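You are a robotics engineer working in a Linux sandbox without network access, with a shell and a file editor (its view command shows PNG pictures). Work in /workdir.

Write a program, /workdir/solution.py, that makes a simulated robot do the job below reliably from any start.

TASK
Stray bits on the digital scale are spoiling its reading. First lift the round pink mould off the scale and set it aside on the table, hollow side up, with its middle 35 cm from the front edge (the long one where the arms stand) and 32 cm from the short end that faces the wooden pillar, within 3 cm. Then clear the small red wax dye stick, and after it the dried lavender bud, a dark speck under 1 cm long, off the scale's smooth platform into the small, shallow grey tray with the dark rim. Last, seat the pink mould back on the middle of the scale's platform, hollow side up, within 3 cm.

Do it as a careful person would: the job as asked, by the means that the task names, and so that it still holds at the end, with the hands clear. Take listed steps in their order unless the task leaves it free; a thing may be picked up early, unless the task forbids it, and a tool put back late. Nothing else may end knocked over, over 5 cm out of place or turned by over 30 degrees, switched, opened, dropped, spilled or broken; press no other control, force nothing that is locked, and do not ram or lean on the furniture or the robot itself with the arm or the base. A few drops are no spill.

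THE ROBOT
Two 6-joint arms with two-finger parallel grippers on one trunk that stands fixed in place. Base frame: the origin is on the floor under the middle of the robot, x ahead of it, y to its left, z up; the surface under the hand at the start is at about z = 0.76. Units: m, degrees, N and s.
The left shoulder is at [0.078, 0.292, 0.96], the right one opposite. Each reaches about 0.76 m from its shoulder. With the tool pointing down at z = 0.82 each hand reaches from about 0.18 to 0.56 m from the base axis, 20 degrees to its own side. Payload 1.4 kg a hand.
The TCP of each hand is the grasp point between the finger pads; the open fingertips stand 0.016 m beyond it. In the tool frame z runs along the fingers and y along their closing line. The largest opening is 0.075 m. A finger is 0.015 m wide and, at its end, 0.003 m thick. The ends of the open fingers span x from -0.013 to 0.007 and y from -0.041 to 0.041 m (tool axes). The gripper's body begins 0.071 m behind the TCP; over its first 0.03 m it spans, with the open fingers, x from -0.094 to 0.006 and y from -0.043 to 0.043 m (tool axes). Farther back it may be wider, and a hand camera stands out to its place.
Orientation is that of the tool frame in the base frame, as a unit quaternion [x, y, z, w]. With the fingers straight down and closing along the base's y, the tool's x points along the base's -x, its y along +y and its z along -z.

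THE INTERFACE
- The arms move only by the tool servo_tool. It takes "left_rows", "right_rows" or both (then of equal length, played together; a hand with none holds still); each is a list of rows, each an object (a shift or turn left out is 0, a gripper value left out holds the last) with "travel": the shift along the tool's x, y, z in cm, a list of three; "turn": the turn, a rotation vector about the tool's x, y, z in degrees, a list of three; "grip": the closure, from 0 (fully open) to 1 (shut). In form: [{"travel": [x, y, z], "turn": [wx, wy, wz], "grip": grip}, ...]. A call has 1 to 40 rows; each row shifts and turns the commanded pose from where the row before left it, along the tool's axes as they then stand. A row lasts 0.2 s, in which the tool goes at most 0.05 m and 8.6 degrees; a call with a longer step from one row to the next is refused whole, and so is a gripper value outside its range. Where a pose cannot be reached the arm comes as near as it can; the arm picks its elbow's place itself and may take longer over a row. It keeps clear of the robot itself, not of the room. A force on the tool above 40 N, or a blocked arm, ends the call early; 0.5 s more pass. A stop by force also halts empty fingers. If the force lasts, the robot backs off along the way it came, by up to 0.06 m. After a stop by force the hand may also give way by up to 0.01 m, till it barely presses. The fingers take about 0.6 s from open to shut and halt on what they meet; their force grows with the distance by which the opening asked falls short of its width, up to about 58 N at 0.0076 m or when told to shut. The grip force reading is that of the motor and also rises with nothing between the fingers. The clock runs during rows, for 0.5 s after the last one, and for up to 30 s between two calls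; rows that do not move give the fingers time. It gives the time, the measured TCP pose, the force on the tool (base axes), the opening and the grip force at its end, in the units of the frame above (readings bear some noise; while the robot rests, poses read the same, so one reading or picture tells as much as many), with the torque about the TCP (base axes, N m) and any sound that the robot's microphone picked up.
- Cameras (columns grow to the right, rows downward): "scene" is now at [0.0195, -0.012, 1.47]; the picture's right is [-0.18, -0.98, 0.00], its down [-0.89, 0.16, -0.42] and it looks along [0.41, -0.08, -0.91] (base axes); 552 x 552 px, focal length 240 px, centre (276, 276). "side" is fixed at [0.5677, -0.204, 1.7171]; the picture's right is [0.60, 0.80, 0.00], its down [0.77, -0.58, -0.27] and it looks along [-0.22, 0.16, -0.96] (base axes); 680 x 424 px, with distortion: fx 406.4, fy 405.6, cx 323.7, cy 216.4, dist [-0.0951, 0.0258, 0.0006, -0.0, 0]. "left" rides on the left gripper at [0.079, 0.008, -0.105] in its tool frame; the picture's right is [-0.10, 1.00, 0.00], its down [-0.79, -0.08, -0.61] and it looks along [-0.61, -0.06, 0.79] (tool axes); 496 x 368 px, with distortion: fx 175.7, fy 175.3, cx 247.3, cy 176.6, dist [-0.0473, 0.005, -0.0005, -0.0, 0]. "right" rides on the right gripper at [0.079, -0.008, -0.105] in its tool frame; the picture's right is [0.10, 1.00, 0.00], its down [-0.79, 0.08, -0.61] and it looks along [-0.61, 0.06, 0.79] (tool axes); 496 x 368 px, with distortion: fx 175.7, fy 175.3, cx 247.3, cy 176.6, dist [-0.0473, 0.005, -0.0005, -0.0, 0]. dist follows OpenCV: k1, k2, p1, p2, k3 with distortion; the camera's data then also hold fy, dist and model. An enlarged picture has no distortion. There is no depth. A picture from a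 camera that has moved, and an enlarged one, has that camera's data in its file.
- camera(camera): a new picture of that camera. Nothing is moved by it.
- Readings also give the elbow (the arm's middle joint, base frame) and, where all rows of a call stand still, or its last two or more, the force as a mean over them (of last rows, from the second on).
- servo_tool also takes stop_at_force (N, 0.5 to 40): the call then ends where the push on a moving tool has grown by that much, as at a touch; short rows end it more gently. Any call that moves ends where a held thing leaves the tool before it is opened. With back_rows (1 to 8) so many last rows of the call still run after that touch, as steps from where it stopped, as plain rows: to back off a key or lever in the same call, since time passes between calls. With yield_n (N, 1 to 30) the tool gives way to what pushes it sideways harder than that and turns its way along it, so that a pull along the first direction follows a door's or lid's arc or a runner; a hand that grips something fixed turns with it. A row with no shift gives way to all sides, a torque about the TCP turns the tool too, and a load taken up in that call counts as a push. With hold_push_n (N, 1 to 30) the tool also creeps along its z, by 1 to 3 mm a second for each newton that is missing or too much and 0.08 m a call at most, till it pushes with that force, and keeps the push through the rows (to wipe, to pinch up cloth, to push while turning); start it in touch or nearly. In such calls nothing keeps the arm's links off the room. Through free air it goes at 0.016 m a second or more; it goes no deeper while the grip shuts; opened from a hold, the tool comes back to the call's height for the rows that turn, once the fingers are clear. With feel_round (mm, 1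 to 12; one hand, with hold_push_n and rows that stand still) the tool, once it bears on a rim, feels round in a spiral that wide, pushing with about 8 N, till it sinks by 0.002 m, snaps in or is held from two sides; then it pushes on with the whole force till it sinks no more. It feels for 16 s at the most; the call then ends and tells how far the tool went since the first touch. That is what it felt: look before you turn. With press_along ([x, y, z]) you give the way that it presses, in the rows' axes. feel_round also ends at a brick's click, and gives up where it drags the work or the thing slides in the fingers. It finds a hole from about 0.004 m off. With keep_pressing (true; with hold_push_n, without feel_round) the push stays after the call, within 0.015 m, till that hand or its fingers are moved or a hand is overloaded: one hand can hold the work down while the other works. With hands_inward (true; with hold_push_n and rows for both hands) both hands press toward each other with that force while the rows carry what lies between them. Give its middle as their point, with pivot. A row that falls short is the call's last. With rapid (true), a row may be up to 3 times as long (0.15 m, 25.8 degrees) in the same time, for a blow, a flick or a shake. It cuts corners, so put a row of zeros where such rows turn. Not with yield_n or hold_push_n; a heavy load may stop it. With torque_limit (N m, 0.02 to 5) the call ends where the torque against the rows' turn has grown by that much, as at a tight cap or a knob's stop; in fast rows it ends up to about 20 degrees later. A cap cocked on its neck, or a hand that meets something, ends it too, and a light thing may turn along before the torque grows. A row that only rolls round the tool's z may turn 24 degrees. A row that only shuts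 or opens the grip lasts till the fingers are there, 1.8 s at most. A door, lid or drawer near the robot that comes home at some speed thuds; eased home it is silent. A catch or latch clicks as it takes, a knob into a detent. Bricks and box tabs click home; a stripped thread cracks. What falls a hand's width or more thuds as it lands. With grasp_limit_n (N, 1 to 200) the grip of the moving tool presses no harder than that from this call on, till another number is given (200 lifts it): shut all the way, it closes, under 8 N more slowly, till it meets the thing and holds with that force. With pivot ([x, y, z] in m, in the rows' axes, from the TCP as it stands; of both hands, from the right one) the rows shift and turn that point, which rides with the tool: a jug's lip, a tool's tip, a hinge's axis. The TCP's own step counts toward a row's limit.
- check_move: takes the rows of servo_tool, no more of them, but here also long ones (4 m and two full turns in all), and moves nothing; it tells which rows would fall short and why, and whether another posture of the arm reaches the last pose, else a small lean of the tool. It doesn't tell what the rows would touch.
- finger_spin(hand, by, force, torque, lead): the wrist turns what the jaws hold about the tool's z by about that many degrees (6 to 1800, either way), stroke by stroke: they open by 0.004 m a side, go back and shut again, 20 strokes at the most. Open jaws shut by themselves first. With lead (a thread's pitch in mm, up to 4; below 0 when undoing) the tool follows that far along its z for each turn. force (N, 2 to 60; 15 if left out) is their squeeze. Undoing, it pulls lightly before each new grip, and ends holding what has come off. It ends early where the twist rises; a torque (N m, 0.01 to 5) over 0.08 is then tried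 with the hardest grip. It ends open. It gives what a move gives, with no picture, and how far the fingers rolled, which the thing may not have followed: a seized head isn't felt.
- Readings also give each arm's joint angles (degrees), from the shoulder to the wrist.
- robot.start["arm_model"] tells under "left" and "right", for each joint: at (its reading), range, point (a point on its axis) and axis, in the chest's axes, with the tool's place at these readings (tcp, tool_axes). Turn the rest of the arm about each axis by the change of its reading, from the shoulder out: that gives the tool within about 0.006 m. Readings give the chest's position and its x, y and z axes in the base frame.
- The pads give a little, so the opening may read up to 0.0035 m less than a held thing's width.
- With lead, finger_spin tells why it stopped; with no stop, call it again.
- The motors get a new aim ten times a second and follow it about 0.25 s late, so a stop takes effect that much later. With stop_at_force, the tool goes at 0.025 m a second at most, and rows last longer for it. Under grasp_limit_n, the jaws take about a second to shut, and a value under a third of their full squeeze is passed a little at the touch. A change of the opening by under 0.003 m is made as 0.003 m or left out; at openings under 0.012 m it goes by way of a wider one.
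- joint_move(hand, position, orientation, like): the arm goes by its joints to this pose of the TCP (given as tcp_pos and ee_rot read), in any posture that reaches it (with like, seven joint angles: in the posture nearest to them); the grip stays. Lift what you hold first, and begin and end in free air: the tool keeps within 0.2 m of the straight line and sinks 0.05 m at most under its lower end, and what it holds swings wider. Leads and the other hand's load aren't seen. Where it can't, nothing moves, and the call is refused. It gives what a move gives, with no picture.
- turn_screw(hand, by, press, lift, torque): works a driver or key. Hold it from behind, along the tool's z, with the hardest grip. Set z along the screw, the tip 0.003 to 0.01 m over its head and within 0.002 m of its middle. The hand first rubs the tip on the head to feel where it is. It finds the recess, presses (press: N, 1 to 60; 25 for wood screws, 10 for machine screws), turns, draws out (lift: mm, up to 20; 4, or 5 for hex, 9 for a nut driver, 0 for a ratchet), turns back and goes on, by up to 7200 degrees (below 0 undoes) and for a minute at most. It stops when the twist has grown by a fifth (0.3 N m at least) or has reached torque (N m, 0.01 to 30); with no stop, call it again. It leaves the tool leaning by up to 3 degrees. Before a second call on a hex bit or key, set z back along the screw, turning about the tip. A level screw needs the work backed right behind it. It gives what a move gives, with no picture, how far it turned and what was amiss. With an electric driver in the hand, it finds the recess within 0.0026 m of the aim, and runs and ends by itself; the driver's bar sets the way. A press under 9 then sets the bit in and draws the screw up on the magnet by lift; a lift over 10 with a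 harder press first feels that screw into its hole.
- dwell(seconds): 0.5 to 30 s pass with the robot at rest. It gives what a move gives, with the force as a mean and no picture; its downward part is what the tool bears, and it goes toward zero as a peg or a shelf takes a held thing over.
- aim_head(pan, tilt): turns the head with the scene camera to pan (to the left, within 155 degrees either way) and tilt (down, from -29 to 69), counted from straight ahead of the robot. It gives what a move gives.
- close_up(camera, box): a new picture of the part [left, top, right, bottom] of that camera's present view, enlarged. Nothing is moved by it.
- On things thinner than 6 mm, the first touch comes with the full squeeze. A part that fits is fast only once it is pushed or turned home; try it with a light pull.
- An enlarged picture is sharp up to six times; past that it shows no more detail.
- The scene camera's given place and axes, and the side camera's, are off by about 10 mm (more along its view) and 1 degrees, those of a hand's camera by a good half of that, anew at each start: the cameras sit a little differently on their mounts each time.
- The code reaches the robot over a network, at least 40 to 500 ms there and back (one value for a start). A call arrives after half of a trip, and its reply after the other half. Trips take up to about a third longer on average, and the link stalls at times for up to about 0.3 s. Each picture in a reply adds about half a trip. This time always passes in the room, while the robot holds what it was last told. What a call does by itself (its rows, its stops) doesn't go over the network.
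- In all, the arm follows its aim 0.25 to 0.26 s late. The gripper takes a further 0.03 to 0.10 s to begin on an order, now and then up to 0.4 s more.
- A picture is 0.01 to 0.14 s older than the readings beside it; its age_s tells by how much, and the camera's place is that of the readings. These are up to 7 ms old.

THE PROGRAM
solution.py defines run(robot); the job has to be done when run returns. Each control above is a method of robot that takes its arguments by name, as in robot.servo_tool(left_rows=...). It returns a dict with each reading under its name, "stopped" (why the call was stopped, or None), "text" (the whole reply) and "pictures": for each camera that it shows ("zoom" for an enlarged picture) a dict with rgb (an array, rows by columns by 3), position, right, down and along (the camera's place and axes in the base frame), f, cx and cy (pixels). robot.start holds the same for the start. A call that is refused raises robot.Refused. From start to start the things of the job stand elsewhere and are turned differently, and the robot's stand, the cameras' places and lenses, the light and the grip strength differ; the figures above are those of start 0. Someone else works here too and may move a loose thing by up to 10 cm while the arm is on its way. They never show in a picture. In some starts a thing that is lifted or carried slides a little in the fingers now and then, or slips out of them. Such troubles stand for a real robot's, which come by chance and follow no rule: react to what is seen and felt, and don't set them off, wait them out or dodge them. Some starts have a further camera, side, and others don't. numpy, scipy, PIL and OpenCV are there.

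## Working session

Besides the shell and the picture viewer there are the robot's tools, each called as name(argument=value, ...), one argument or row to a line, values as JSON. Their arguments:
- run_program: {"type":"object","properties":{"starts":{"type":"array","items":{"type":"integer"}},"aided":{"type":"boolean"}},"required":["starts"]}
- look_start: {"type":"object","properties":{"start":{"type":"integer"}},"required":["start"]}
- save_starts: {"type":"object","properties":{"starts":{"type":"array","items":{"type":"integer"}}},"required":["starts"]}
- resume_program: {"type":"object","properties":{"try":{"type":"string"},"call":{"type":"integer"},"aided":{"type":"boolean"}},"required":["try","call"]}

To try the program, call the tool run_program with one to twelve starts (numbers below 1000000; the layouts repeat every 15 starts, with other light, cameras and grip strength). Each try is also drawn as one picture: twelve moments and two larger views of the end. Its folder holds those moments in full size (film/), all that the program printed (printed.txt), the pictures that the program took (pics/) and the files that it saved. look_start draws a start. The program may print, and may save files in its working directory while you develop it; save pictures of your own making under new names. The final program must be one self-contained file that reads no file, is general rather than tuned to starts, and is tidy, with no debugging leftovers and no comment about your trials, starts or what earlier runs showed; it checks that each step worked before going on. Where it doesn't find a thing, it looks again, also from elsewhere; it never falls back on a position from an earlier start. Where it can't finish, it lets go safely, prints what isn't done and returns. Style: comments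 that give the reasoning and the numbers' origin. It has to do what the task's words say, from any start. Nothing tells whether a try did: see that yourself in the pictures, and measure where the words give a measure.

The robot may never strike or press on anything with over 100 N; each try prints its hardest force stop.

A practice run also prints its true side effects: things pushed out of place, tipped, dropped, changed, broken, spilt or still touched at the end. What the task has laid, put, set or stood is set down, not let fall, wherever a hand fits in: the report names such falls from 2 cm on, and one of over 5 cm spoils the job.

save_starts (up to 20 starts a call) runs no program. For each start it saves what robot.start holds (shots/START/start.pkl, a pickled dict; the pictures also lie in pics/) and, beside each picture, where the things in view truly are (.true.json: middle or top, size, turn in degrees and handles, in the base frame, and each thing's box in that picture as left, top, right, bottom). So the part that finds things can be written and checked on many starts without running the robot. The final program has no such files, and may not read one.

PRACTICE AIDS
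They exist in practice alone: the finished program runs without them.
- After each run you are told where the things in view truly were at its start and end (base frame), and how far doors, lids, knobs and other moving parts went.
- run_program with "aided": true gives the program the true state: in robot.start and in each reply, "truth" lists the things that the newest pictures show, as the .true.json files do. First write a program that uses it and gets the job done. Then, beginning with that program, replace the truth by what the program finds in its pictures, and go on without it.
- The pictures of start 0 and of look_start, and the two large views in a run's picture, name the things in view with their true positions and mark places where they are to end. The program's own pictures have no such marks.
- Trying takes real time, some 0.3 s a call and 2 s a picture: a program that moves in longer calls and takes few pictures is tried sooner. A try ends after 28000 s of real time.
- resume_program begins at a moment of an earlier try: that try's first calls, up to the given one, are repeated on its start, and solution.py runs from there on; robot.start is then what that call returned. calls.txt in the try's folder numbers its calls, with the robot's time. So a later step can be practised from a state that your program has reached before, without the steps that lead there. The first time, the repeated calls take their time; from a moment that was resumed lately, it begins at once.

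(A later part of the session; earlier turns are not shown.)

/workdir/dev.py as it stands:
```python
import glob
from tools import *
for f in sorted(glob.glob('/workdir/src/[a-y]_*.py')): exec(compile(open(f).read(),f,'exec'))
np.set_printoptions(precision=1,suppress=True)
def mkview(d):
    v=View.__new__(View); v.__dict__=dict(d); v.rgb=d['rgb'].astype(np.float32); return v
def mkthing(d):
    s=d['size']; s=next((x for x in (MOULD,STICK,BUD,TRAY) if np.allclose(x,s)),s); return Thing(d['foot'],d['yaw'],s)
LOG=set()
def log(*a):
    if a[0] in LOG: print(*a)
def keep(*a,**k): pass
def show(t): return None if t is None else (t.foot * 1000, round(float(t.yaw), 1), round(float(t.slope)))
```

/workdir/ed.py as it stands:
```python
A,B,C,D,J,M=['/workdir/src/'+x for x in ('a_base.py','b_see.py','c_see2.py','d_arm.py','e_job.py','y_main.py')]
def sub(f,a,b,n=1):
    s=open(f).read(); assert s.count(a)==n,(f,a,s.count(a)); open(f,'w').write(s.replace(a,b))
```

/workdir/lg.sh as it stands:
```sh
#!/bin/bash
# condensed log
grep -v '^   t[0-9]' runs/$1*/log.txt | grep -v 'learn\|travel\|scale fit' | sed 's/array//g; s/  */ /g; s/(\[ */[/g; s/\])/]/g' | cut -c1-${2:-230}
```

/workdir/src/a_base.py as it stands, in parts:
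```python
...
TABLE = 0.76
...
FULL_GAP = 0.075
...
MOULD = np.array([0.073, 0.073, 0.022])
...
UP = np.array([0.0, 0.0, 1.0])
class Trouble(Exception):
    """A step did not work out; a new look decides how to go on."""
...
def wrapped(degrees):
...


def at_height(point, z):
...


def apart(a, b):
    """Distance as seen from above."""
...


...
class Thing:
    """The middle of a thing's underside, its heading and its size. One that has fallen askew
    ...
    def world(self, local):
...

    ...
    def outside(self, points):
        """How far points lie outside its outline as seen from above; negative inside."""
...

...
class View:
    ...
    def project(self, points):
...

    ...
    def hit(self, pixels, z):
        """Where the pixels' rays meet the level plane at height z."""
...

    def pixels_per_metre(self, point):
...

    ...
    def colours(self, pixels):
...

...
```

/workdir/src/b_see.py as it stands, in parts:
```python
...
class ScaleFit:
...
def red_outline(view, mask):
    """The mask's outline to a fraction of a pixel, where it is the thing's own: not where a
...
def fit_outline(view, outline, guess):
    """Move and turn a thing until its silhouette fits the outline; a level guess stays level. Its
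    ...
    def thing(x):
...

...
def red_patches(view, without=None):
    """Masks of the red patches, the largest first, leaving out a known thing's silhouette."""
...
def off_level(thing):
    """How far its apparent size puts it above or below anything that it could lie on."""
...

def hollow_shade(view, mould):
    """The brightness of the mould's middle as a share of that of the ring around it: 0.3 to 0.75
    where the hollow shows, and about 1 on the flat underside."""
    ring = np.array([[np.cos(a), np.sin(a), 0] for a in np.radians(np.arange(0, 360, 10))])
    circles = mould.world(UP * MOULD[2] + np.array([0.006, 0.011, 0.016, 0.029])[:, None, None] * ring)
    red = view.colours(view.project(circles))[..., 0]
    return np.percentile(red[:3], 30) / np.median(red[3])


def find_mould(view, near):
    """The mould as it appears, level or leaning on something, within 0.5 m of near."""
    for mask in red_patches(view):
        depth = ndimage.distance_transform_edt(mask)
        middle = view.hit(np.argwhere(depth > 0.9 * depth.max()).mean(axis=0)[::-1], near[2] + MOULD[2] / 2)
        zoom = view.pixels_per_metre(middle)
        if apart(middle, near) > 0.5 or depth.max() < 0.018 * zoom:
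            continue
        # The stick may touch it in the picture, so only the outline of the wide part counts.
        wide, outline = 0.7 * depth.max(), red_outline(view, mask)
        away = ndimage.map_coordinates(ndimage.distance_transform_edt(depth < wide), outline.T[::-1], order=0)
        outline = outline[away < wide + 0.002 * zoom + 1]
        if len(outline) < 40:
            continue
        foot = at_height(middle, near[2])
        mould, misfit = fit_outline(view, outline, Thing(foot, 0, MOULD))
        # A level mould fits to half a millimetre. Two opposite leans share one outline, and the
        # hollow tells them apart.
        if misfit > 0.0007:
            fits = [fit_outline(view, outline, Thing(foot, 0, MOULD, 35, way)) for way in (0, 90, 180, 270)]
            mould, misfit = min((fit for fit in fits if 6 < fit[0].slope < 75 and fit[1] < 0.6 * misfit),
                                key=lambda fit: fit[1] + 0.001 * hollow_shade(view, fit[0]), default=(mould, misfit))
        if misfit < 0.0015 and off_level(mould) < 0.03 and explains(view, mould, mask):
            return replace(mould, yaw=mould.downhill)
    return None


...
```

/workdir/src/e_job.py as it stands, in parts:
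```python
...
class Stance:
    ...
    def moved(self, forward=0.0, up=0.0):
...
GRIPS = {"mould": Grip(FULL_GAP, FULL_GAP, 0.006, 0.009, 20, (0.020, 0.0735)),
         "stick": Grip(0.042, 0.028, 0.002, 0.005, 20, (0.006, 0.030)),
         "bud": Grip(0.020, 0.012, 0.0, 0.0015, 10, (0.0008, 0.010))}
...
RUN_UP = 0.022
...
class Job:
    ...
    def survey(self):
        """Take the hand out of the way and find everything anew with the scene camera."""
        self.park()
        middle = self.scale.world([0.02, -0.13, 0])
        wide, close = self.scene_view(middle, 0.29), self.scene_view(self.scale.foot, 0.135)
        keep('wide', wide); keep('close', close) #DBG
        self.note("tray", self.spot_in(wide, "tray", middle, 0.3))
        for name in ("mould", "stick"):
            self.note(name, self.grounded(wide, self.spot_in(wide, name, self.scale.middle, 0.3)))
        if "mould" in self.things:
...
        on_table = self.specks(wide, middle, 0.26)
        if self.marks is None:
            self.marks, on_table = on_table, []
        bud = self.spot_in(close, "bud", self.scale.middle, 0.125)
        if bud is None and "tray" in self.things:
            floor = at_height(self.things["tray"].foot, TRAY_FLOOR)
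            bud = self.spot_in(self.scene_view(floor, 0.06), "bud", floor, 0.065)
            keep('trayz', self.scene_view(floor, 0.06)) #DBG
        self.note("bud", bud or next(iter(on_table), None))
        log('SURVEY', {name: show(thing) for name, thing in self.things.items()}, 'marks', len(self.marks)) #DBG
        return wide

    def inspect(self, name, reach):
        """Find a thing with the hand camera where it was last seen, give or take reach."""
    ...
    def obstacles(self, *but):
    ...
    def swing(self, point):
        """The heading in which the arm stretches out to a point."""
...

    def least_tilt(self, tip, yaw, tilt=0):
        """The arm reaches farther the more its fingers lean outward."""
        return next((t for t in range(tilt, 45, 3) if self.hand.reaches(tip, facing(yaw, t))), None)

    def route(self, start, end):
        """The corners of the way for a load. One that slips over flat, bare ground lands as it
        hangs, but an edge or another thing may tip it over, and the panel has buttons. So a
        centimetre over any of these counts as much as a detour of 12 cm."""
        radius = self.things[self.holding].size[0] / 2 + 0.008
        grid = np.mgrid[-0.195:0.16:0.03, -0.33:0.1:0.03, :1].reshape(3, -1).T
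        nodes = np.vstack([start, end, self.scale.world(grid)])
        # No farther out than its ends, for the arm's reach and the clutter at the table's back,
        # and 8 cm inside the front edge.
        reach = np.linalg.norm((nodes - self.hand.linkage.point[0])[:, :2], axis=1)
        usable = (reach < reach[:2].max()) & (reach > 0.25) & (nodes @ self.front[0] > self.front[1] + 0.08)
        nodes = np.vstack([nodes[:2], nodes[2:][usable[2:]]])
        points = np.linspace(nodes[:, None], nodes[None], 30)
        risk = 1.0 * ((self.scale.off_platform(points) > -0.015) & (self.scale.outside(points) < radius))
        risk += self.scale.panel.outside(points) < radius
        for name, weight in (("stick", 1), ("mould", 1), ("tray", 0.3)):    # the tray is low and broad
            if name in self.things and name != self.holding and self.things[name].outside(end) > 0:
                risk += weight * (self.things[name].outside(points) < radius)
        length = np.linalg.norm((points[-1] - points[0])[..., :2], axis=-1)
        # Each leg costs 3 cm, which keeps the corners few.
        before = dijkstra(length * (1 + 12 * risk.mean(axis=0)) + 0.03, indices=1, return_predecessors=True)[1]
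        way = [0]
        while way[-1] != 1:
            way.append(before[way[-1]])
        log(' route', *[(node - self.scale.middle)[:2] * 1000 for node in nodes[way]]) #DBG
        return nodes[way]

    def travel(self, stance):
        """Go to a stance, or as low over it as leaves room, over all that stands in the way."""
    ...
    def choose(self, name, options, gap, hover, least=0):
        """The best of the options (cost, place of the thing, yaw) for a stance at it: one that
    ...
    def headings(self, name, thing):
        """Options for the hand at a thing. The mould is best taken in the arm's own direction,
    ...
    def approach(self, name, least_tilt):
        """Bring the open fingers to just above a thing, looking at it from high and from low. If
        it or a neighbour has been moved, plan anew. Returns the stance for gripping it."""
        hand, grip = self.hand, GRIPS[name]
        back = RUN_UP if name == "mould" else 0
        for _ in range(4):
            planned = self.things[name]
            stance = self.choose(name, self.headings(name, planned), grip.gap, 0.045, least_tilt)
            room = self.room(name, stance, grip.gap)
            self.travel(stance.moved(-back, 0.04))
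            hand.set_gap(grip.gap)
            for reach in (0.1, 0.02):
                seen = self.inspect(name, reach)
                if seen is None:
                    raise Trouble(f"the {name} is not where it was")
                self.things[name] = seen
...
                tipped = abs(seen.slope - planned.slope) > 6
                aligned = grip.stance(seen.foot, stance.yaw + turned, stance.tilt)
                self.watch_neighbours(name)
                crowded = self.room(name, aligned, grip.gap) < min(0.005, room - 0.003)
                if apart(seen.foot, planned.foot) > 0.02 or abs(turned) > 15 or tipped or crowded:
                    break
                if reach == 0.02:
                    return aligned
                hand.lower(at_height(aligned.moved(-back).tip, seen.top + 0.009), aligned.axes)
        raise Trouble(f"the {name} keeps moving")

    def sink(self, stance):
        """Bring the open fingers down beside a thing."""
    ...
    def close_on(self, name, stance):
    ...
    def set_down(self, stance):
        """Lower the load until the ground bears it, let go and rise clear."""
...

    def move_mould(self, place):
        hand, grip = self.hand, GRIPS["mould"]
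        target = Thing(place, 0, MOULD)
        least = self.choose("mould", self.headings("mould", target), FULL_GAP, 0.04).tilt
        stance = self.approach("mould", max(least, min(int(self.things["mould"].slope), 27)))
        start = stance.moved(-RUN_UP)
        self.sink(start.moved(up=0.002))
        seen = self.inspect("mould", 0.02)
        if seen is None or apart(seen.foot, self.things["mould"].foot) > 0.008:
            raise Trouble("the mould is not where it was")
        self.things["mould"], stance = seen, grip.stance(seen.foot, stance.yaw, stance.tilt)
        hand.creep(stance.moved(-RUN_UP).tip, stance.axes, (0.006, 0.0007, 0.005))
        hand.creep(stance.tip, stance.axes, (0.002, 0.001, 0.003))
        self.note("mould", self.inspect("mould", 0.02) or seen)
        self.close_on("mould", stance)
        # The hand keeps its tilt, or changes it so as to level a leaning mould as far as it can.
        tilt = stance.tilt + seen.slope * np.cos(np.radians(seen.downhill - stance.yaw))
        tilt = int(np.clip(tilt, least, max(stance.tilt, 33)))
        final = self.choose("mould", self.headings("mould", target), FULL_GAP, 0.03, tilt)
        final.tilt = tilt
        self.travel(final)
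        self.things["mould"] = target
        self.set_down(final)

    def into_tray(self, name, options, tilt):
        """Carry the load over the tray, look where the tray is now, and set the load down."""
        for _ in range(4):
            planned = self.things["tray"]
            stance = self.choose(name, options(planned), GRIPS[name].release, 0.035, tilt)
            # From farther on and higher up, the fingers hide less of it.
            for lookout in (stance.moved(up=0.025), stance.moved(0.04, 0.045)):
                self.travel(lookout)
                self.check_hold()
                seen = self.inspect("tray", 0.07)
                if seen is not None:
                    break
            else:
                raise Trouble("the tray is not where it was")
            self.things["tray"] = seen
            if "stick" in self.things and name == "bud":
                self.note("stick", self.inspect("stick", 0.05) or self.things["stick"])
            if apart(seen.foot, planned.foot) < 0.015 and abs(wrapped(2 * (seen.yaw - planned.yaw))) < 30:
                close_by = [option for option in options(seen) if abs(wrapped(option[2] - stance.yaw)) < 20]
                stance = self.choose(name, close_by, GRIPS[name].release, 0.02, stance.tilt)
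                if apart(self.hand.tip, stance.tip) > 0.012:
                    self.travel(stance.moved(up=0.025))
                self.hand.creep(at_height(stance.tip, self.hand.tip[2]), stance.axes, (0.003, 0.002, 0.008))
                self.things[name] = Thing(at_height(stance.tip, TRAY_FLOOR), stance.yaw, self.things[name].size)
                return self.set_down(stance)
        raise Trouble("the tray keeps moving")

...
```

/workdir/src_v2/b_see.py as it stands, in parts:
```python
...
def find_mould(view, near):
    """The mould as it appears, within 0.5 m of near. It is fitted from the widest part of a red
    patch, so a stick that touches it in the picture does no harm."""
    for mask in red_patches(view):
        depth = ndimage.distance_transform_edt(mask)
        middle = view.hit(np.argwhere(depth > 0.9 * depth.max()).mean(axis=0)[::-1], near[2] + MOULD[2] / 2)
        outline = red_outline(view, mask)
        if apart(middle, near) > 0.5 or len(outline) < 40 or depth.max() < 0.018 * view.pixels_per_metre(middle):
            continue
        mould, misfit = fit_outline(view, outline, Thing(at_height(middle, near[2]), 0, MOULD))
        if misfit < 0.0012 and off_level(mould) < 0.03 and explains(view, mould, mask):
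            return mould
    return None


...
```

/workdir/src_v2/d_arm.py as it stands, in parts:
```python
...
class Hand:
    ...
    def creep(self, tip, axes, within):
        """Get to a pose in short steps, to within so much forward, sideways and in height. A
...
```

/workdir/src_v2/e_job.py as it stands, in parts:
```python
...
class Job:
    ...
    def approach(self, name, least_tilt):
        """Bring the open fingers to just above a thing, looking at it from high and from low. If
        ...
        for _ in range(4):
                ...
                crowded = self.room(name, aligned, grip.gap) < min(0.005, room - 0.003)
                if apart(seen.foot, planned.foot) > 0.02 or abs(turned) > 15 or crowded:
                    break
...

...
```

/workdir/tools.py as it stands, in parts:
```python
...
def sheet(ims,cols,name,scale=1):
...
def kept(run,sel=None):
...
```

```bash
cd /workdir && python -c "
from dev import *
ims=[]
for r in ['015_start0','015_start2','015_start4','015_start7','015_start10','015_start12']:
    k=kept(r,['wide']); i=k[1][1]['rgb'][130:460,:330].copy(); cv2.putText(i,r,(4,18),0,0.65,(255,255,0),2); ims.append(i)
ims.append(kept('015_start12',['wide'])[5][1]['rgb'][130:460,:330])
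sheet(ims,4,'v/a.png',1.1)
"; grep -h "DROP" runs/015*/log.txt; for s in 0 2; do ./lg.sh 015_start$s 200 | sed -n '14,36p'; done;  ./lg.sh 015_start12 200 | grep -A14 DROP
```

```text
DROP     mould at [-74.1  25.6  31.3] off 2
DROP     mould at [-88.3  15.2  31.2] off 17
DROP     mould at [-74.    1.7  31.2] off 2
DROP     mould at [-93.4  -6.2  31.1] off 22
DROP     mould at [-90.4  23.6  31.2] off 19
DROP     mould at [-75.9  26.7  31.2] off 4
DROP     mould at [-95.7  23.6  31.3] off 24
 inspect mould ([409.6, 169.2, 800.8], 0.0) was ([410.4, 170.5, 801. ], 0.0)
 neighbour stick ([435.6, 75.5, 801. ], 0.5) was ([435.8, 75.4, 801. ], 0.5)
 neighbour bud ([370.5, 79.7, 801. ], 87.8) was ([370.4, 79.6, 801. ], 89.9)
 inspect mould ([412.2, 172.3, 800.1], 0.0) was ([409.5, 169. , 801. ], 0.0)
 inspect mould ([409.3, 169.8, 802.2], 0.0) was ([411.5, 171.2, 801. ], 0.0)
 choose mould cost 0 [537.6 -63. 766. ] yaw 26 30
 route [-2.4 42.1] [-135.1 10.7] [-103.7 -229.1] [ -43. -348.8] [ 107. -347.9] [ 125.7 -191.1]
DROP mould at [-74.1 25.6 31.3] off 2
TROUBLE dropped on purpose
SURVEY {'tray': ([425.5, -121. , 760. ], -40.4), 'mould': ([323.4, 147.1, 785.7], 179.2, 'SLOPE 56'), 'stick': ([438.8, 72.9, 801. ], 0.3), 'bud': ([372.2, 76.9, 801. ], 89.1)} marks 0
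 choose mould cost 18 [535.4 -64.1 766. ] yaw 26 18
 choose mould cost 8 [320.2 147.2 791.7] yaw 359 27
 inspect mould ([322.1, 146.3, 787.6], -176.6, 'SLOPE 32') was ([323.4, 147.1, 785.7], 179.2, 'SLOPE 56')
 choose mould cost 127 [327.8 146.6 784.5] yaw 3 27
 inspect mould ([324.4, 145.5, 787.2], -169.2, 'SLOPE 36') was ([330.9, 146.7, 778.5], -176.6, 'SLOPE 32')
 choose mould cost 121 [328.8 146.1 786.1] yaw 3 27
 inspect mould ([324.1, 145.9, 787.5], -166.9, 'SLOPE 35') was ([331.9, 146.3, 780.1], -169.2, 'SLOPE 36')
 inspect mould ([326.1, 146.4, 785.3], -179.3, 'SLOPE 56') was ([332.4, 146.7, 779.4], -166.9, 'SLOPE 35')
 choose mould cost 9 [322.3 146.2 791.7] yaw 1 27
 inspect mould ([322.3, 146.5, 787.4], -173.8, 'SLOPE 33') was ([325.5, 146.3, 785.7], -179.3, 'SLOPE 56')
TROUBLE the mould keeps moving
SURVEY {'tray': ([425.5, -121.1, 760. ], -40.3), 'mould': ([323.4, 147.1, 785.7], 179.3, 'SLOPE 56'), 'stick': ([438.9, 72.9, 801. ], 0.4), 'bud': ([372.2, 76.9, 801. ], 89.1)} marks 0
 choose mould cost 18 [535.4 -64.1 766. ] yaw 26 18
 inspect mould ([393.5, 149.5, 801.5], 0.0) was ([395.1, 150.4, 801. ], 0.0)
 neighbour stick ([411.9, 84.7, 801. ], 2.2) was ([412.8, 84.2, 801. ], 1.9)
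 neighbour bud None was ([354.2, 56.8, 801. ], 85.8)
 inspect mould ([395.1, 152.4, 800.6], 0.0) was ([393.8, 149.8, 801. ], 0.0)
 inspect mould ([393.2, 149. , 802.7], 0.0) was ([394.8, 152. , 801. ], 0.0)
 choose mould cost 0 [516.6 -86.2 766. ] yaw 25 27
 route [-2.1 42. ] [-134.9 13.1] [-137. -166.9] [ 12.7 -198.7] [ 103. -169.7] [ 121.8 -193.5]
DROP mould at [-90.4 23.6 31.2] off 19
TROUBLE dropped on purpose
SURVEY {'tray': ([471.8, -189.2, 760. ], -55.2), 'mould': ([309.3, 136.1, 760. ], 0.0), 'stick': ([414.8, 81.2, 801. ], 1.8), 'bud': ([354.2, 56.9, 801. ], 87.6)} marks 0
 choose mould cost 15 [514.3 -87.2 766. ] yaw 25 15
 choose mould cost 151 [303.6 136. 766. ] yaw 0 15
 inspect mould ([301. , 132. , 785.8], -174.5, 'SLOPE 39') was ([309.3, 136.1, 760. ], 0.0)
 choose mould cost 25 [300.4 132.5 786.9] yaw -3 15
 inspect mould ([300.9, 131.1, 786.9], 179.3, 'SLOPE 32') was ([306.1, 132.3, 780.9], -174.5, 'SLOPE 39')
 choose mould cost 14 [302.7 131.3 784.3] yaw 359 15
 inspect mould ([302.6, 130.5, 786.7], -175.2, 'SLOPE 32') was ([308.4, 131.2, 778.3], 179.3, 'SLOPE 32')
 choose mould cost 74 [304.3 131.1 784.3] yaw -3 15
 inspect mould ([302.8, 130.1, 786.4], 177.3, 'SLOPE 32') was ([310. , 130.8, 778.3], -175.2, 'SLOPE 32')
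TROUBLE the mould keeps moving
SURVEY {'tray': ([471.8, -189.1, 760. ], -55.2), 'mould': ([309.2, 136.1, 760. ], 0.0), 'stick': ([414.8, 81.2, 801. ], 1.8), 'bud': ([354.2, 57. , 801. ], 86.9)} marks 0
 choose mould cost 15 [514.3 -87.2 766. ] yaw 25 15
 choose mould cost 151 [303.6 136. 766. ] yaw 0 15
DROP mould at [-74. 1.7 31.2] off 2
TROUBLE dropped on purpose
SURVEY {'tray': ([374.4, -180.9, 760. ], 69.2), 'mould': ([346.7, 32.1, 801. ], 0.0), 'stick': ([425., -29., 801.], 179.7), 'bud': ([358.3, -23.7, 801. ], 88.3)} marks 0
 choose mould cost 6 [ 518.1 -167.4 766. ] yaw 16 6
 choose mould cost 5 [343.3 25.1 807. ] yaw 64 6
 inspect mould ([343.7, 32.7, 802.6], 0.0) was ([346.7, 32.1, 801. ], 0.0)
 neighbour stick ([421.8, -27.1, 801. ], 179.9) was ([425., -29., 801.], 179.7)
 neighbour bud ([355.7, -22.7, 801. ], 85.6) was ([358.3, -23.7, 801. ], 88.3)
 inspect mould ([342.3, 32.5, 801.8], 0.0) was ([343.9, 33.5, 801. ], 0.0)
 neighbour stick ([420.7, -26.6, 801. ], 0.1) was ([421.8, -27.1, 801. ], 179.9)
 neighbour bud ([354.9, -21.9, 801. ], 90.7) was ([355.7, -22.7, 801. ], 85.6)
 inspect mould ([342.2, 32.1, 801.5], 0.0) was ([342.5, 33. , 801. ], 0.0)
 inspect mould ([341.6, 33.5, 800.9], 0.0) was ([342.4, 32.4, 801. ], 0.0)
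 choose mould cost 0 [ 518.1 -167.4 766. ] yaw 16 6
 route [-60.2 -1.8] [-135.2 -17.1] [-136.7 -167.1] [ -78.5 -347.7] [ 42.1 -288.9] [ 119.1 -194.4]
--
DROP mould at [-93.4 -6.2 31.1] off 22
TROUBLE dropped on purpose
SURVEY {'tray': ([372.9, -181.6, 760. ], 68.2), 'mould': ([286.8, 21.3, 760. ], 0.0), 'stick': ([383.2, -180.4, 763. ], 69.0), 'bud': ([343.2, -208.4, 763. ], 60.5)} marks 0
 choose mould cost 6 [393.3 21.6 807. ] yaw 44 6
 choose mould cost 29 [279.6 18. 766. ] yaw 25 6
 inspect mould ([283.7, 21.9, 762.2], 0.0) was ([286.8, 21.3, 760. ], 0.0)
 inspect mould ([283.4, 22.2, 759.7], 0.0) was ([284.4, 22.3, 760. ], 0.0)
 inspect mould ([282.7, 22.6, 759.4], 0.0) was ([283.2, 22.1, 760. ], 0.0)
 inspect mould ([284.9, 22. , 759.4], 0.0) was ([282.3, 22.2, 760. ], 0.0)
 choose mould cost 0 [393.3 21.6 807. ] yaw 44 6
 route [-123.8 -9.3] [-5.6 -5.4]
 set down True [-0.5 -1.1 -0. ]
SURVEY {'tray': ([372.8, -181.8, 760. ], 68.1), 'mould': ([404.6, 26.3, 801. ], 0.0), 'stick': ([383.2, -180.4, 763. ], 69.0), 'bud': ([343.3, -208.3, 763. ], 60.7)} marks 0
== see that stick and bud have stayed in the tray
```

View /workdir/v/a.png

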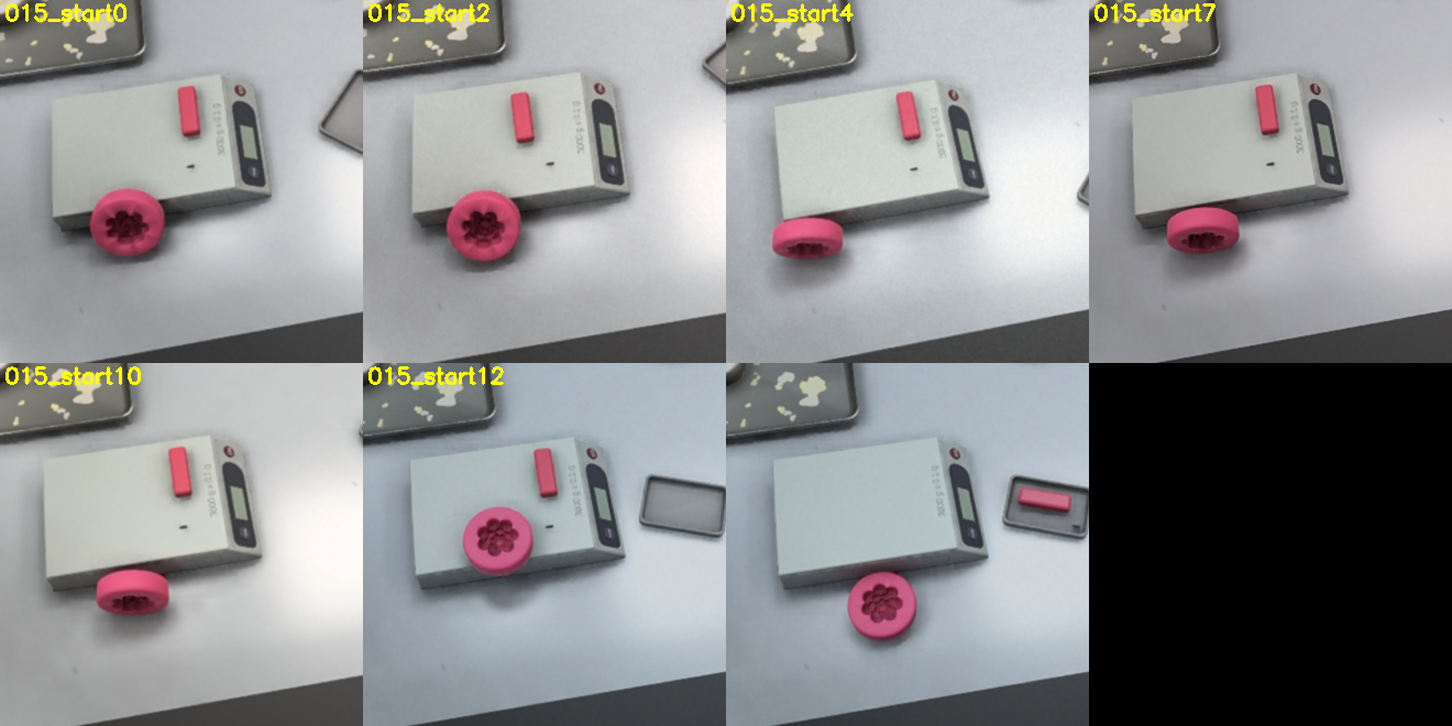

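```bash
cd /workdir && cat > f3.py <<'E'
from dev import *
import time,sys
def hollow(view,mould):
    ring = np.array([[np.cos(a), np.sin(a), 0] for a in np.radians(np.arange(0, 360, 10))])
    circles = mould.world(UP * MOULD[2] + np.array([0.016, 0.0175, 0.019, 0.0225,0.024,0.0255])[:, None, None] * ring)
    red = view.colours(view.project(circles))[..., 0]
    return red[:3].mean()/red[3:].mean(), hollow_shade(view,mould)
ims=[]
def go(run,n,d,m):
    view=mkview(d); near=m['known']['foot'] if 'known' in m else np.array([.4,0,.8])
    for mask in red_patches(view)[:1]:
        depth = ndimage.distance_transform_edt(mask)
        middle = view.hit(np.argwhere(depth > 0.9 * depth.max()).mean(axis=0)[::-1], near[2] + MOULD[2] / 2)
        zoom=view.pixels_per_metre(middle)
        outline = red_outline(view, mask); n0=len(outline)
        r=0.7*depth.max()
        away=ndimage.distance_transform_edt(depth<r)
        outline=outline[ndimage.map_coordinates(away,outline.T[::-1],order=0,mode='nearest')<r+0.002*zoom+1]
        print(run,n,'depth %.1f'%(1000*depth.max()/zoom),n0,len(outline)); seen=[]
        for sl,dh in [(0,0)]+[(55,x) for x in range(0,360,90)]:
            th,f=fit_outline(view, outline, Thing(at_height(middle, near[2]), 0, MOULD,sl,dh))
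            if f>0.002 or any(abs(th.slope-s)<2 and abs(wrapped(th.downhill-h))<4 for s,h in seen): continue
            seen.append((th.slope,th.downhill))
            print('      ',th.foot*1000,'%.2f slope %.0f dh %.0f off %.0f hol %.2f %.2f'%(f*1000,th.slope,th.downhill,off_level(th)*1000,*hollow(view,th)))
    if 'mould' in n: ims.append(d['rgb'])
for r in ['015_start0','015_start2','015_start4','015_start7','015_start10','013_start6']:
    go(r,*kept(r,['wide'])[1])
    for k in kept(r,['mould'])[4:8]: go(r,*k)
go('',*kept('015_start12',['wide'])[5])
sheet(ims,4,'v/a.png',0.7)
E
python f3.py
```

```text
015_start0 012_wide depth 34.2 146 146
       [325.2 148.6 778.9] 1.33 slope 0 dh 0 off 16 hol 0.72 0.34
       [317.  143.6 798.2] 0.44 slope 23 dh -56 off 14 hol 0.82 0.35
       [329.2 149.6 772.9] 0.92 slope 32 dh -164 off 3 hol 0.71 0.35
       [318.8 144.6 796.5] 0.17 slope 56 dh 179 off 11 hol 0.64 0.37
015_start0 014_mould depth 37.0 121 121
       [317.3 146.3 790.8] 0.33 slope 113 dh -1 off 2 hol 0.60 0.30
       [322.2 146.3 787.6] 0.19 slope 32 dh -177 off 9 hol 0.59 0.30
       [322.8 146.3 788.3] 0.18 slope 56 dh -178 off 3 hol 0.59 0.31
015_start0 015_mould depth 38.7 111 111
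       [318.4 145.8 791. ] 0.32 slope 111 dh -6 off 2 hol 0.59 0.30
       [324.8 145.4 787.6] 0.18 slope 57 dh -178 off 2 hol 0.56 0.32
       [324.4 145.5 787.2] 0.19 slope 36 dh -169 off 7 hol 0.57 0.30
015_start0 016_mould depth 38.2 98 98
       [318.3 146.  791. ] 0.27 slope 108 dh -4 off 2 hol 0.60 0.29
       [324.7 145.6 787.9] 0.14 slope 58 dh -179 off 2 hol 0.57 0.31
       [324.1 145.9 787.5] 0.14 slope 35 dh -167 off 8 hol 0.58 0.29
015_start0 017_mould depth 39.2 85 85
       [319.4 146.4 788.5] 0.11 slope 107 dh -1 off 1 hol 0.61 0.37
       [326.1 146.4 785.3] 0.04 slope 56 dh -179 off 0 hol 0.57 0.37
       [325.9 146.5 785.2] 0.05 slope 49 dh -162 off 1 hol 0.58 0.37
015_start2 012_wide depth 35.5 153 153
       [296.4 129.2 791.7] 0.62 slope 0 dh 0 off 9 hol 0.75 0.32
       [297.7 130.2 787.7] 0.43 slope 9 dh -137 off 18 hol 0.72 0.32
       [300.2 130.4 785.9] 0.36 slope 31 dh -173 off 8 hol 0.67 0.35
       [297.  129.1 793.7] 0.15 slope 44 dh 177 off 11 hol 0.61 0.35
       [299.5 132.2 784.3] 0.34 slope 27 dh -126 off 8 hol 0.70 0.32
015_start2 014_mould depth 45.3 134 134
       [295.2 132.5 789.8] 0.39 slope 118 dh -7 off 1 hol 0.56 0.34
       [300.9 132.  785.9] 0.26 slope 38 dh -175 off 5 hol 0.54 0.34
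       [300.9 132.  785.9] 0.26 slope 53 dh -179 off 1 hol 0.56 0.35
015_start2 015_mould depth 38.1 140 140
       [295.6 131.5 790.9] 0.44 slope 118 dh -6 off 3 hol 0.58 0.32
       [301.1 131.1 787.3] 0.26 slope 50 dh -179 off 3 hol 0.58 0.33
015_start2 016_mould depth 38.6 124 124
       [297.8 130.6 792.1] 0.15 slope 136 dh -13 off 8 hol 0.56 0.31
       [302.8 130.5 786.9] 0.23 slope 51 dh -179 off 2 hol 0.58 0.33
       [302.6 130.5 786.7] 0.24 slope 32 dh -175 off 8 hol 0.58 0.31
015_start2 017_mould depth 38.6 158 158
       [296.3 130.5 794.9] 1.53 slope 0 dh 0 off 6 hol 0.71 0.30
       [298.  129.9 792.1] 0.23 slope 133 dh 8 off 7 hol 0.57 0.31
       [302.8 130.1 786.4] 0.27 slope 32 dh 177 off 8 hol 0.58 0.31
       [302.9 130.2 786.7] 0.28 slope 49 dh -178 off 3 hol 0.59 0.33
015_start4 012_wide depth 21.7 142 141
       [302.4  77.5 801.4] 0.37 slope 49 dh -13 off 17 hol 1.04 1.18
       [303.9  78.9 796.5] 0.27 slope 90 dh 176 off 8 hol 0.76 0.47
015_start7 012_wide depth 24.5 130 130
       [278.7  83.4 815.6] 0.39 slope 46 dh -13 off 6 hol 1.07 1.14
       [286.4  86.7 795.2] 0.17 slope 86 dh 178 off 7 hol 0.67 0.41
015_start10 014_wide depth 24.3 142 142
       [283.9  77.2 801.7] 0.73 slope 46 dh -14 off 19 hol 1.07 1.18
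       [285.3  78.1 796.7] 0.26 slope 86 dh 175 off 9 hol 0.73 0.44
015_start10 013_mould depth 29.5 139 139
       [358.6 108.3 801.2] 0.30 slope 0 dh 0 off 0 hol 0.55 0.32
       [358.8 108.9 790.2] 0.97 slope 90 dh 58 off 2 hol 0.84 0.40
       [359.  109.  800.3] 0.28 slope 1 dh -132 off 1 hol 0.55 0.32
       [361.1 112.7 789.3] 0.86 slope 85 dh -121 off 2 hol 1.10 1.40
013_start6 012_wide depth 15.4 117 101
       [444.9  57.6 794.8] 0.43 slope 55 dh 19 off 9 hol 1.01 1.01
       [446.   57.6 792.5] 0.57 slope 120 dh -161 off 4 hol 1.02 0.93
 041_wide depth 34.0 132 132
       [284.7  21.  765.6] 0.38 slope 0 dh 0 off 3 hol 0.61 0.52
       [282.4  20.9 770.4] 0.32 slope 12 dh -3 off 1 hol 0.65 0.50
       [283.1  20.  772.8] 0.16 slope 18 dh 124 off 0 hol 0.65 0.53
       [286.5  21.4 766.9] 0.14 slope 32 dh -170 off 9 hol 0.68 0.54
       [283.9  21.9 770.2] 0.27 slope 19 dh -124 off 1 hol 0.65 0.53
```

View /workdir/v/a.png

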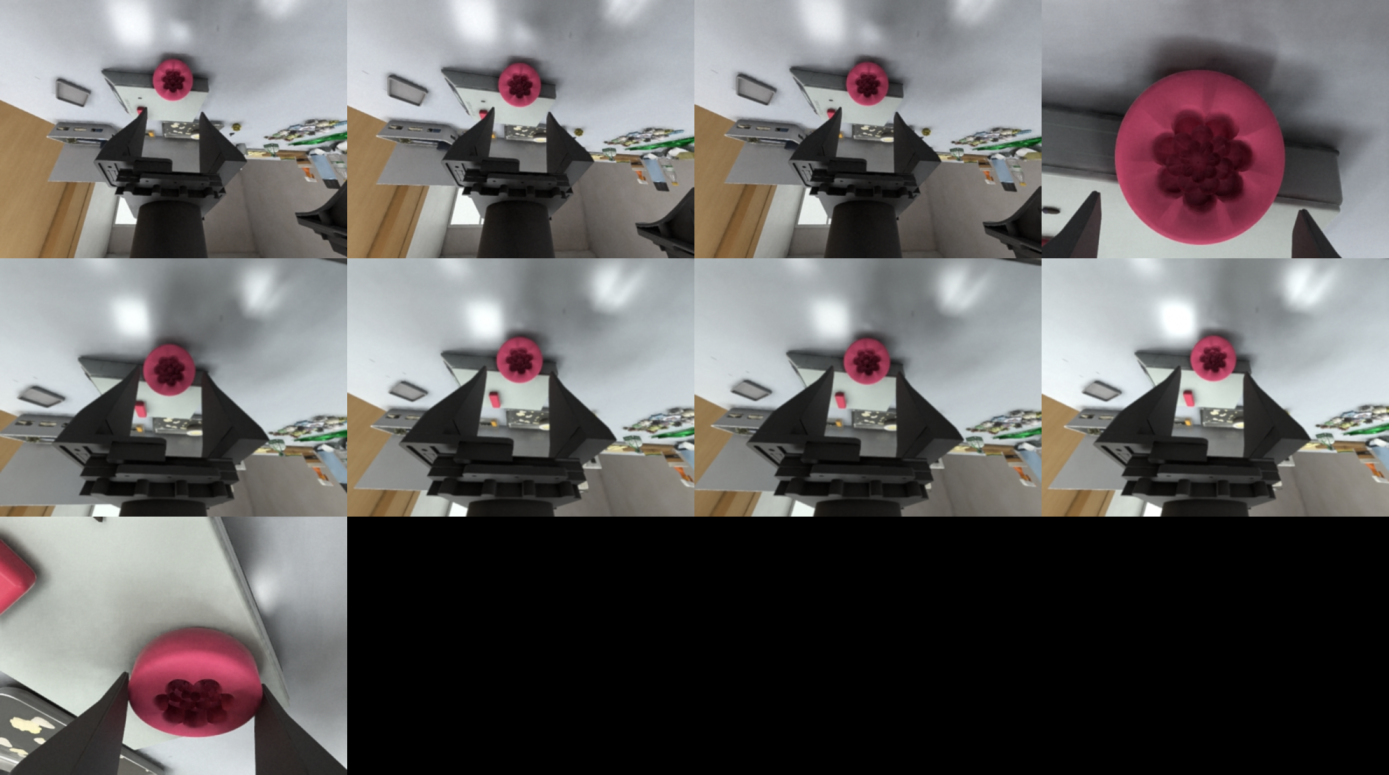

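```bash
cd /workdir && python - <<'E'
from ed import *
s=open(B).read()
i=s.index('def hollow_shade'); j=s.index('def find_mould')
s=s[:i]+'''def hollow_shade(view, mould):
    """The brightness just inside the edge of the mould's hollow as a share of that just outside:
    about 0.6 if the hollow is there, and 1 on the flat underside."""
    ring = np.array([[np.cos(a), np.sin(a), 0] for a in np.radians(np.arange(0, 360, 10))])
    radii = np.array([0.016, 0.0175, 0.019, 0.0225, 0.024, 0.0255])
    red = view.colours(view.project(mould.world(UP * MOULD[2] + radii[:, None, None] * ring)))[..., 0]
    return red[:3].mean() / red[3:].mean()


'''+s[j:]
i=s.index("        mould, misfit = fit_outline(view, outline, Thing(foot, 0, MOULD))"); j=s.index("        if misfit < 0.0015 and off_level(mould)")
s=s[:i]+'''        mould, misfit = fit_outline(view, outline, Thing(foot, 0, MOULD))
        # A level mould fits to half a millimetre. Else it may lean; two leans share one outline,
        # and the height of its lowest point and the place of the hollow tell them apart.
        if misfit + 0.03 * off_level(mould) > 0.0006:
            fits = [fit_outline(view, outline, Thing(foot, 0, MOULD, 55, way)) for way in (0, 90, 180, 270)]
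            mould, misfit = min([(mould, misfit - 0.0004), *(fit for fit in fits if 6 < fit[0].slope < 100)],
                                key=lambda fit: fit[1] + 0.03 * off_level(fit[0]) + 0.002 * hollow_shade(view, fit[0]))
'''+s[j:]
s=s.replace("if misfit < 0.0015 and off_level(mould)","if misfit < 0.0012 and off_level(mould)")
open(B,'w').write(s)

sub(J,'''            self.mould_upright = hollow_shade(wide, self.things["mould"]) < 0.85
''','''            mould = self.things["mould"]
            self.mould_upright = mould.slope > 0 or hollow_shade(wide, mould) < 0.85
''')
sub(J,'''    def route(self, start, end):''','''    def waypoints(self):
        """A grid on the table around the scale, where the arm is not cramped and 8 cm inside
        the front edge."""
        grid = self.scale.world(np.mgrid[-0.195:0.16:0.03, -0.33:0.1:0.03, :1].reshape(3, -1).T)
        return [point for point in grid if self.stretch(point) > 0.25 and point @ self.front[0] > self.front[1] + 0.08]

    def route(self, start, end):''')
sub(J,'''        grid = np.mgrid[-0.195:0.16:0.03, -0.33:0.1:0.03, :1].reshape(3, -1).T
        nodes = np.vstack([start, end, self.scale.world(grid)])
        # No farther out than its ends, for the arm's reach and the clutter at the table's back,
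        # and 8 cm inside the front edge.
        reach = np.linalg.norm((nodes - self.hand.linkage.point[0])[:, :2], axis=1)
        usable = (reach < reach[:2].max()) & (reach > 0.25) & (nodes @ self.front[0] > self.front[1] + 0.08)
        nodes = np.vstack([nodes[:2], nodes[2:][usable[2:]]])
''','''        # No farther out than its ends, for the arm's reach and the clutter at the table's back.
        limit = max(self.stretch(start), self.stretch(end))
        nodes = np.array([start, end, *(point for point in self.waypoints() if self.stretch(point) < limit)])
''')
sub(J,'''    def least_tilt(self''','''    def stretch(self, point):
        return apart(point, self.hand.linkage.point[0])

    def least_tilt(self''')
s=open(J).read()
i=s.index('    def move_mould('); j=s.index('    def into_tray(')
s=s[:i]+'''    def take_mould(self, least_tilt):
        """Returns the mould as it lay, and the stance in which it was taken."""
        hand, grip = self.hand, GRIPS["mould"]
        stance = self.approach("mould", least_tilt)
        # One that stands steeply is narrower toward its top, so the fingers run up from there.
        steep = self.things["mould"].slope > 30
        run_up = (0, RUN_UP) if steep else (-RUN_UP, 0)
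        self.sink(stance.moved(*run_up).moved(up=0.002))
        seen = self.inspect("mould", 0.02)
        if seen is None or apart(seen.foot, self.things["mould"].foot) > 0.008:
            raise Trouble("the mould is not where it was")
        self.things["mould"], stance = seen, grip.stance(seen.foot, stance.yaw, stance.tilt)
        hand.creep(stance.moved(*run_up).tip, stance.axes, (0.003 if steep else 0.006, 0.0007, 0.005))
        if steep:
            stance = stance.moved(up=-0.005)                        # well past its widest part
            self.sink(stance)
        else:
            hand.creep(stance.tip, stance.axes, (0.002, 0.001, 0.003))
        self.close_on("mould", stance)
        return seen, stance

    def lay_mould_flat(self):
        """Take the leaning mould with the hand tilted forward, tilt back to level it, and lay it
        on bare table near the shoulder. Beyond 27 degrees, the hand gets too near the table."""
        mould, stance = self.take_mould(min(int(self.things["mould"].slope), 27))
        tilt = stance.tilt + mould.slope * np.cos(np.radians(mould.downhill - stance.yaw))
        options = [(100 * apart(place, mould.foot), place, self.swing(place)) for place in self.waypoints()
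                   if all(thing.outside(place) > 0.07 for thing in self.obstacles("mould"))]
        final = self.choose("mould", options, FULL_GAP, 0.04, int(np.clip(tilt, -27, 27)))
        self.travel(final)
        self.things["mould"] = Thing(at_height(final.tip, TABLE), 0, MOULD)
        self.set_down(final)

    def move_mould(self, place):
        if self.things["mould"].slope:
            return self.lay_mould_flat()
        # It stays level only if the hand keeps its tilt, so that must do for both ends of the way.
        target = Thing(place, 0, MOULD)
        mould, stance = self.take_mould(self.choose("mould", self.headings("mould", target), FULL_GAP, 0.04).tilt)
        final = self.choose("mould", self.headings("mould", target), FULL_GAP, 0.03, stance.tilt)
        final.tilt = stance.tilt
        self.travel(final)
        self.things["mould"] = target
        self.set_down(final)

'''+s[j:]
open(J,'w').write(s)
sub(J,'''                turned = wrapped(2 * (seen.yaw - planned.yaw)) / 2 if name == "stick" or seen.slope else 0
                tipped = abs(seen.slope - planned.slope) > 6
''','''                if name == "mould" and abs(seen.slope - planned.slope) > 25:
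                    raise Trouble("the mould does not lie as it seemed to")
                turned = wrapped(2 * (seen.yaw - planned.yaw)) / 2 if name == "stick" or seen.slope else 0
''')
sub(J,'abs(turned) > 15 or tipped or crowded:','abs(turned) > 15 or crowded:')
E
grep -n "lie as it" -B12 -A12 src/e_job.py
```

```text
399-        for _ in range(4):
400-            planned = self.things[name]
401-            stance = self.choose(name, self.headings(name, planned), grip.gap, 0.045, least_tilt)
402-            room = self.room(name, stance, grip.gap)
403-            self.travel(stance.moved(-back, 0.04))
404-            hand.set_gap(grip.gap)
405-            for reach in (0.1, 0.02):
406-                seen = self.inspect(name, reach)
407-                if seen is None:
408-                    raise Trouble(f"the {name} is not where it was")
409-                self.things[name] = seen
410-                if name == "mould" and abs(seen.slope - planned.slope) > 25:
411:                    raise Trouble("the mould does not lie as it seemed to")
412-                turned = wrapped(2 * (seen.yaw - planned.yaw)) / 2 if name == "stick" or seen.slope else 0
413-                aligned = grip.stance(seen.foot, stance.yaw + turned, stance.tilt)
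414-                self.watch_neighbours(name)
415-                crowded = self.room(name, aligned, grip.gap) < min(0.005, room - 0.003)
416-                if apart(seen.foot, planned.foot) > 0.02 or abs(turned) > 15 or crowded:
417-                    break
418-                if reach == 0.02:
419-                    return aligned
420-                hand.lower(at_height(aligned.moved(-back).tip, seen.top + 0.009), aligned.axes)
421-        raise Trouble(f"the {name} keeps moving")
422-
423-    def sink(self, stance):
```

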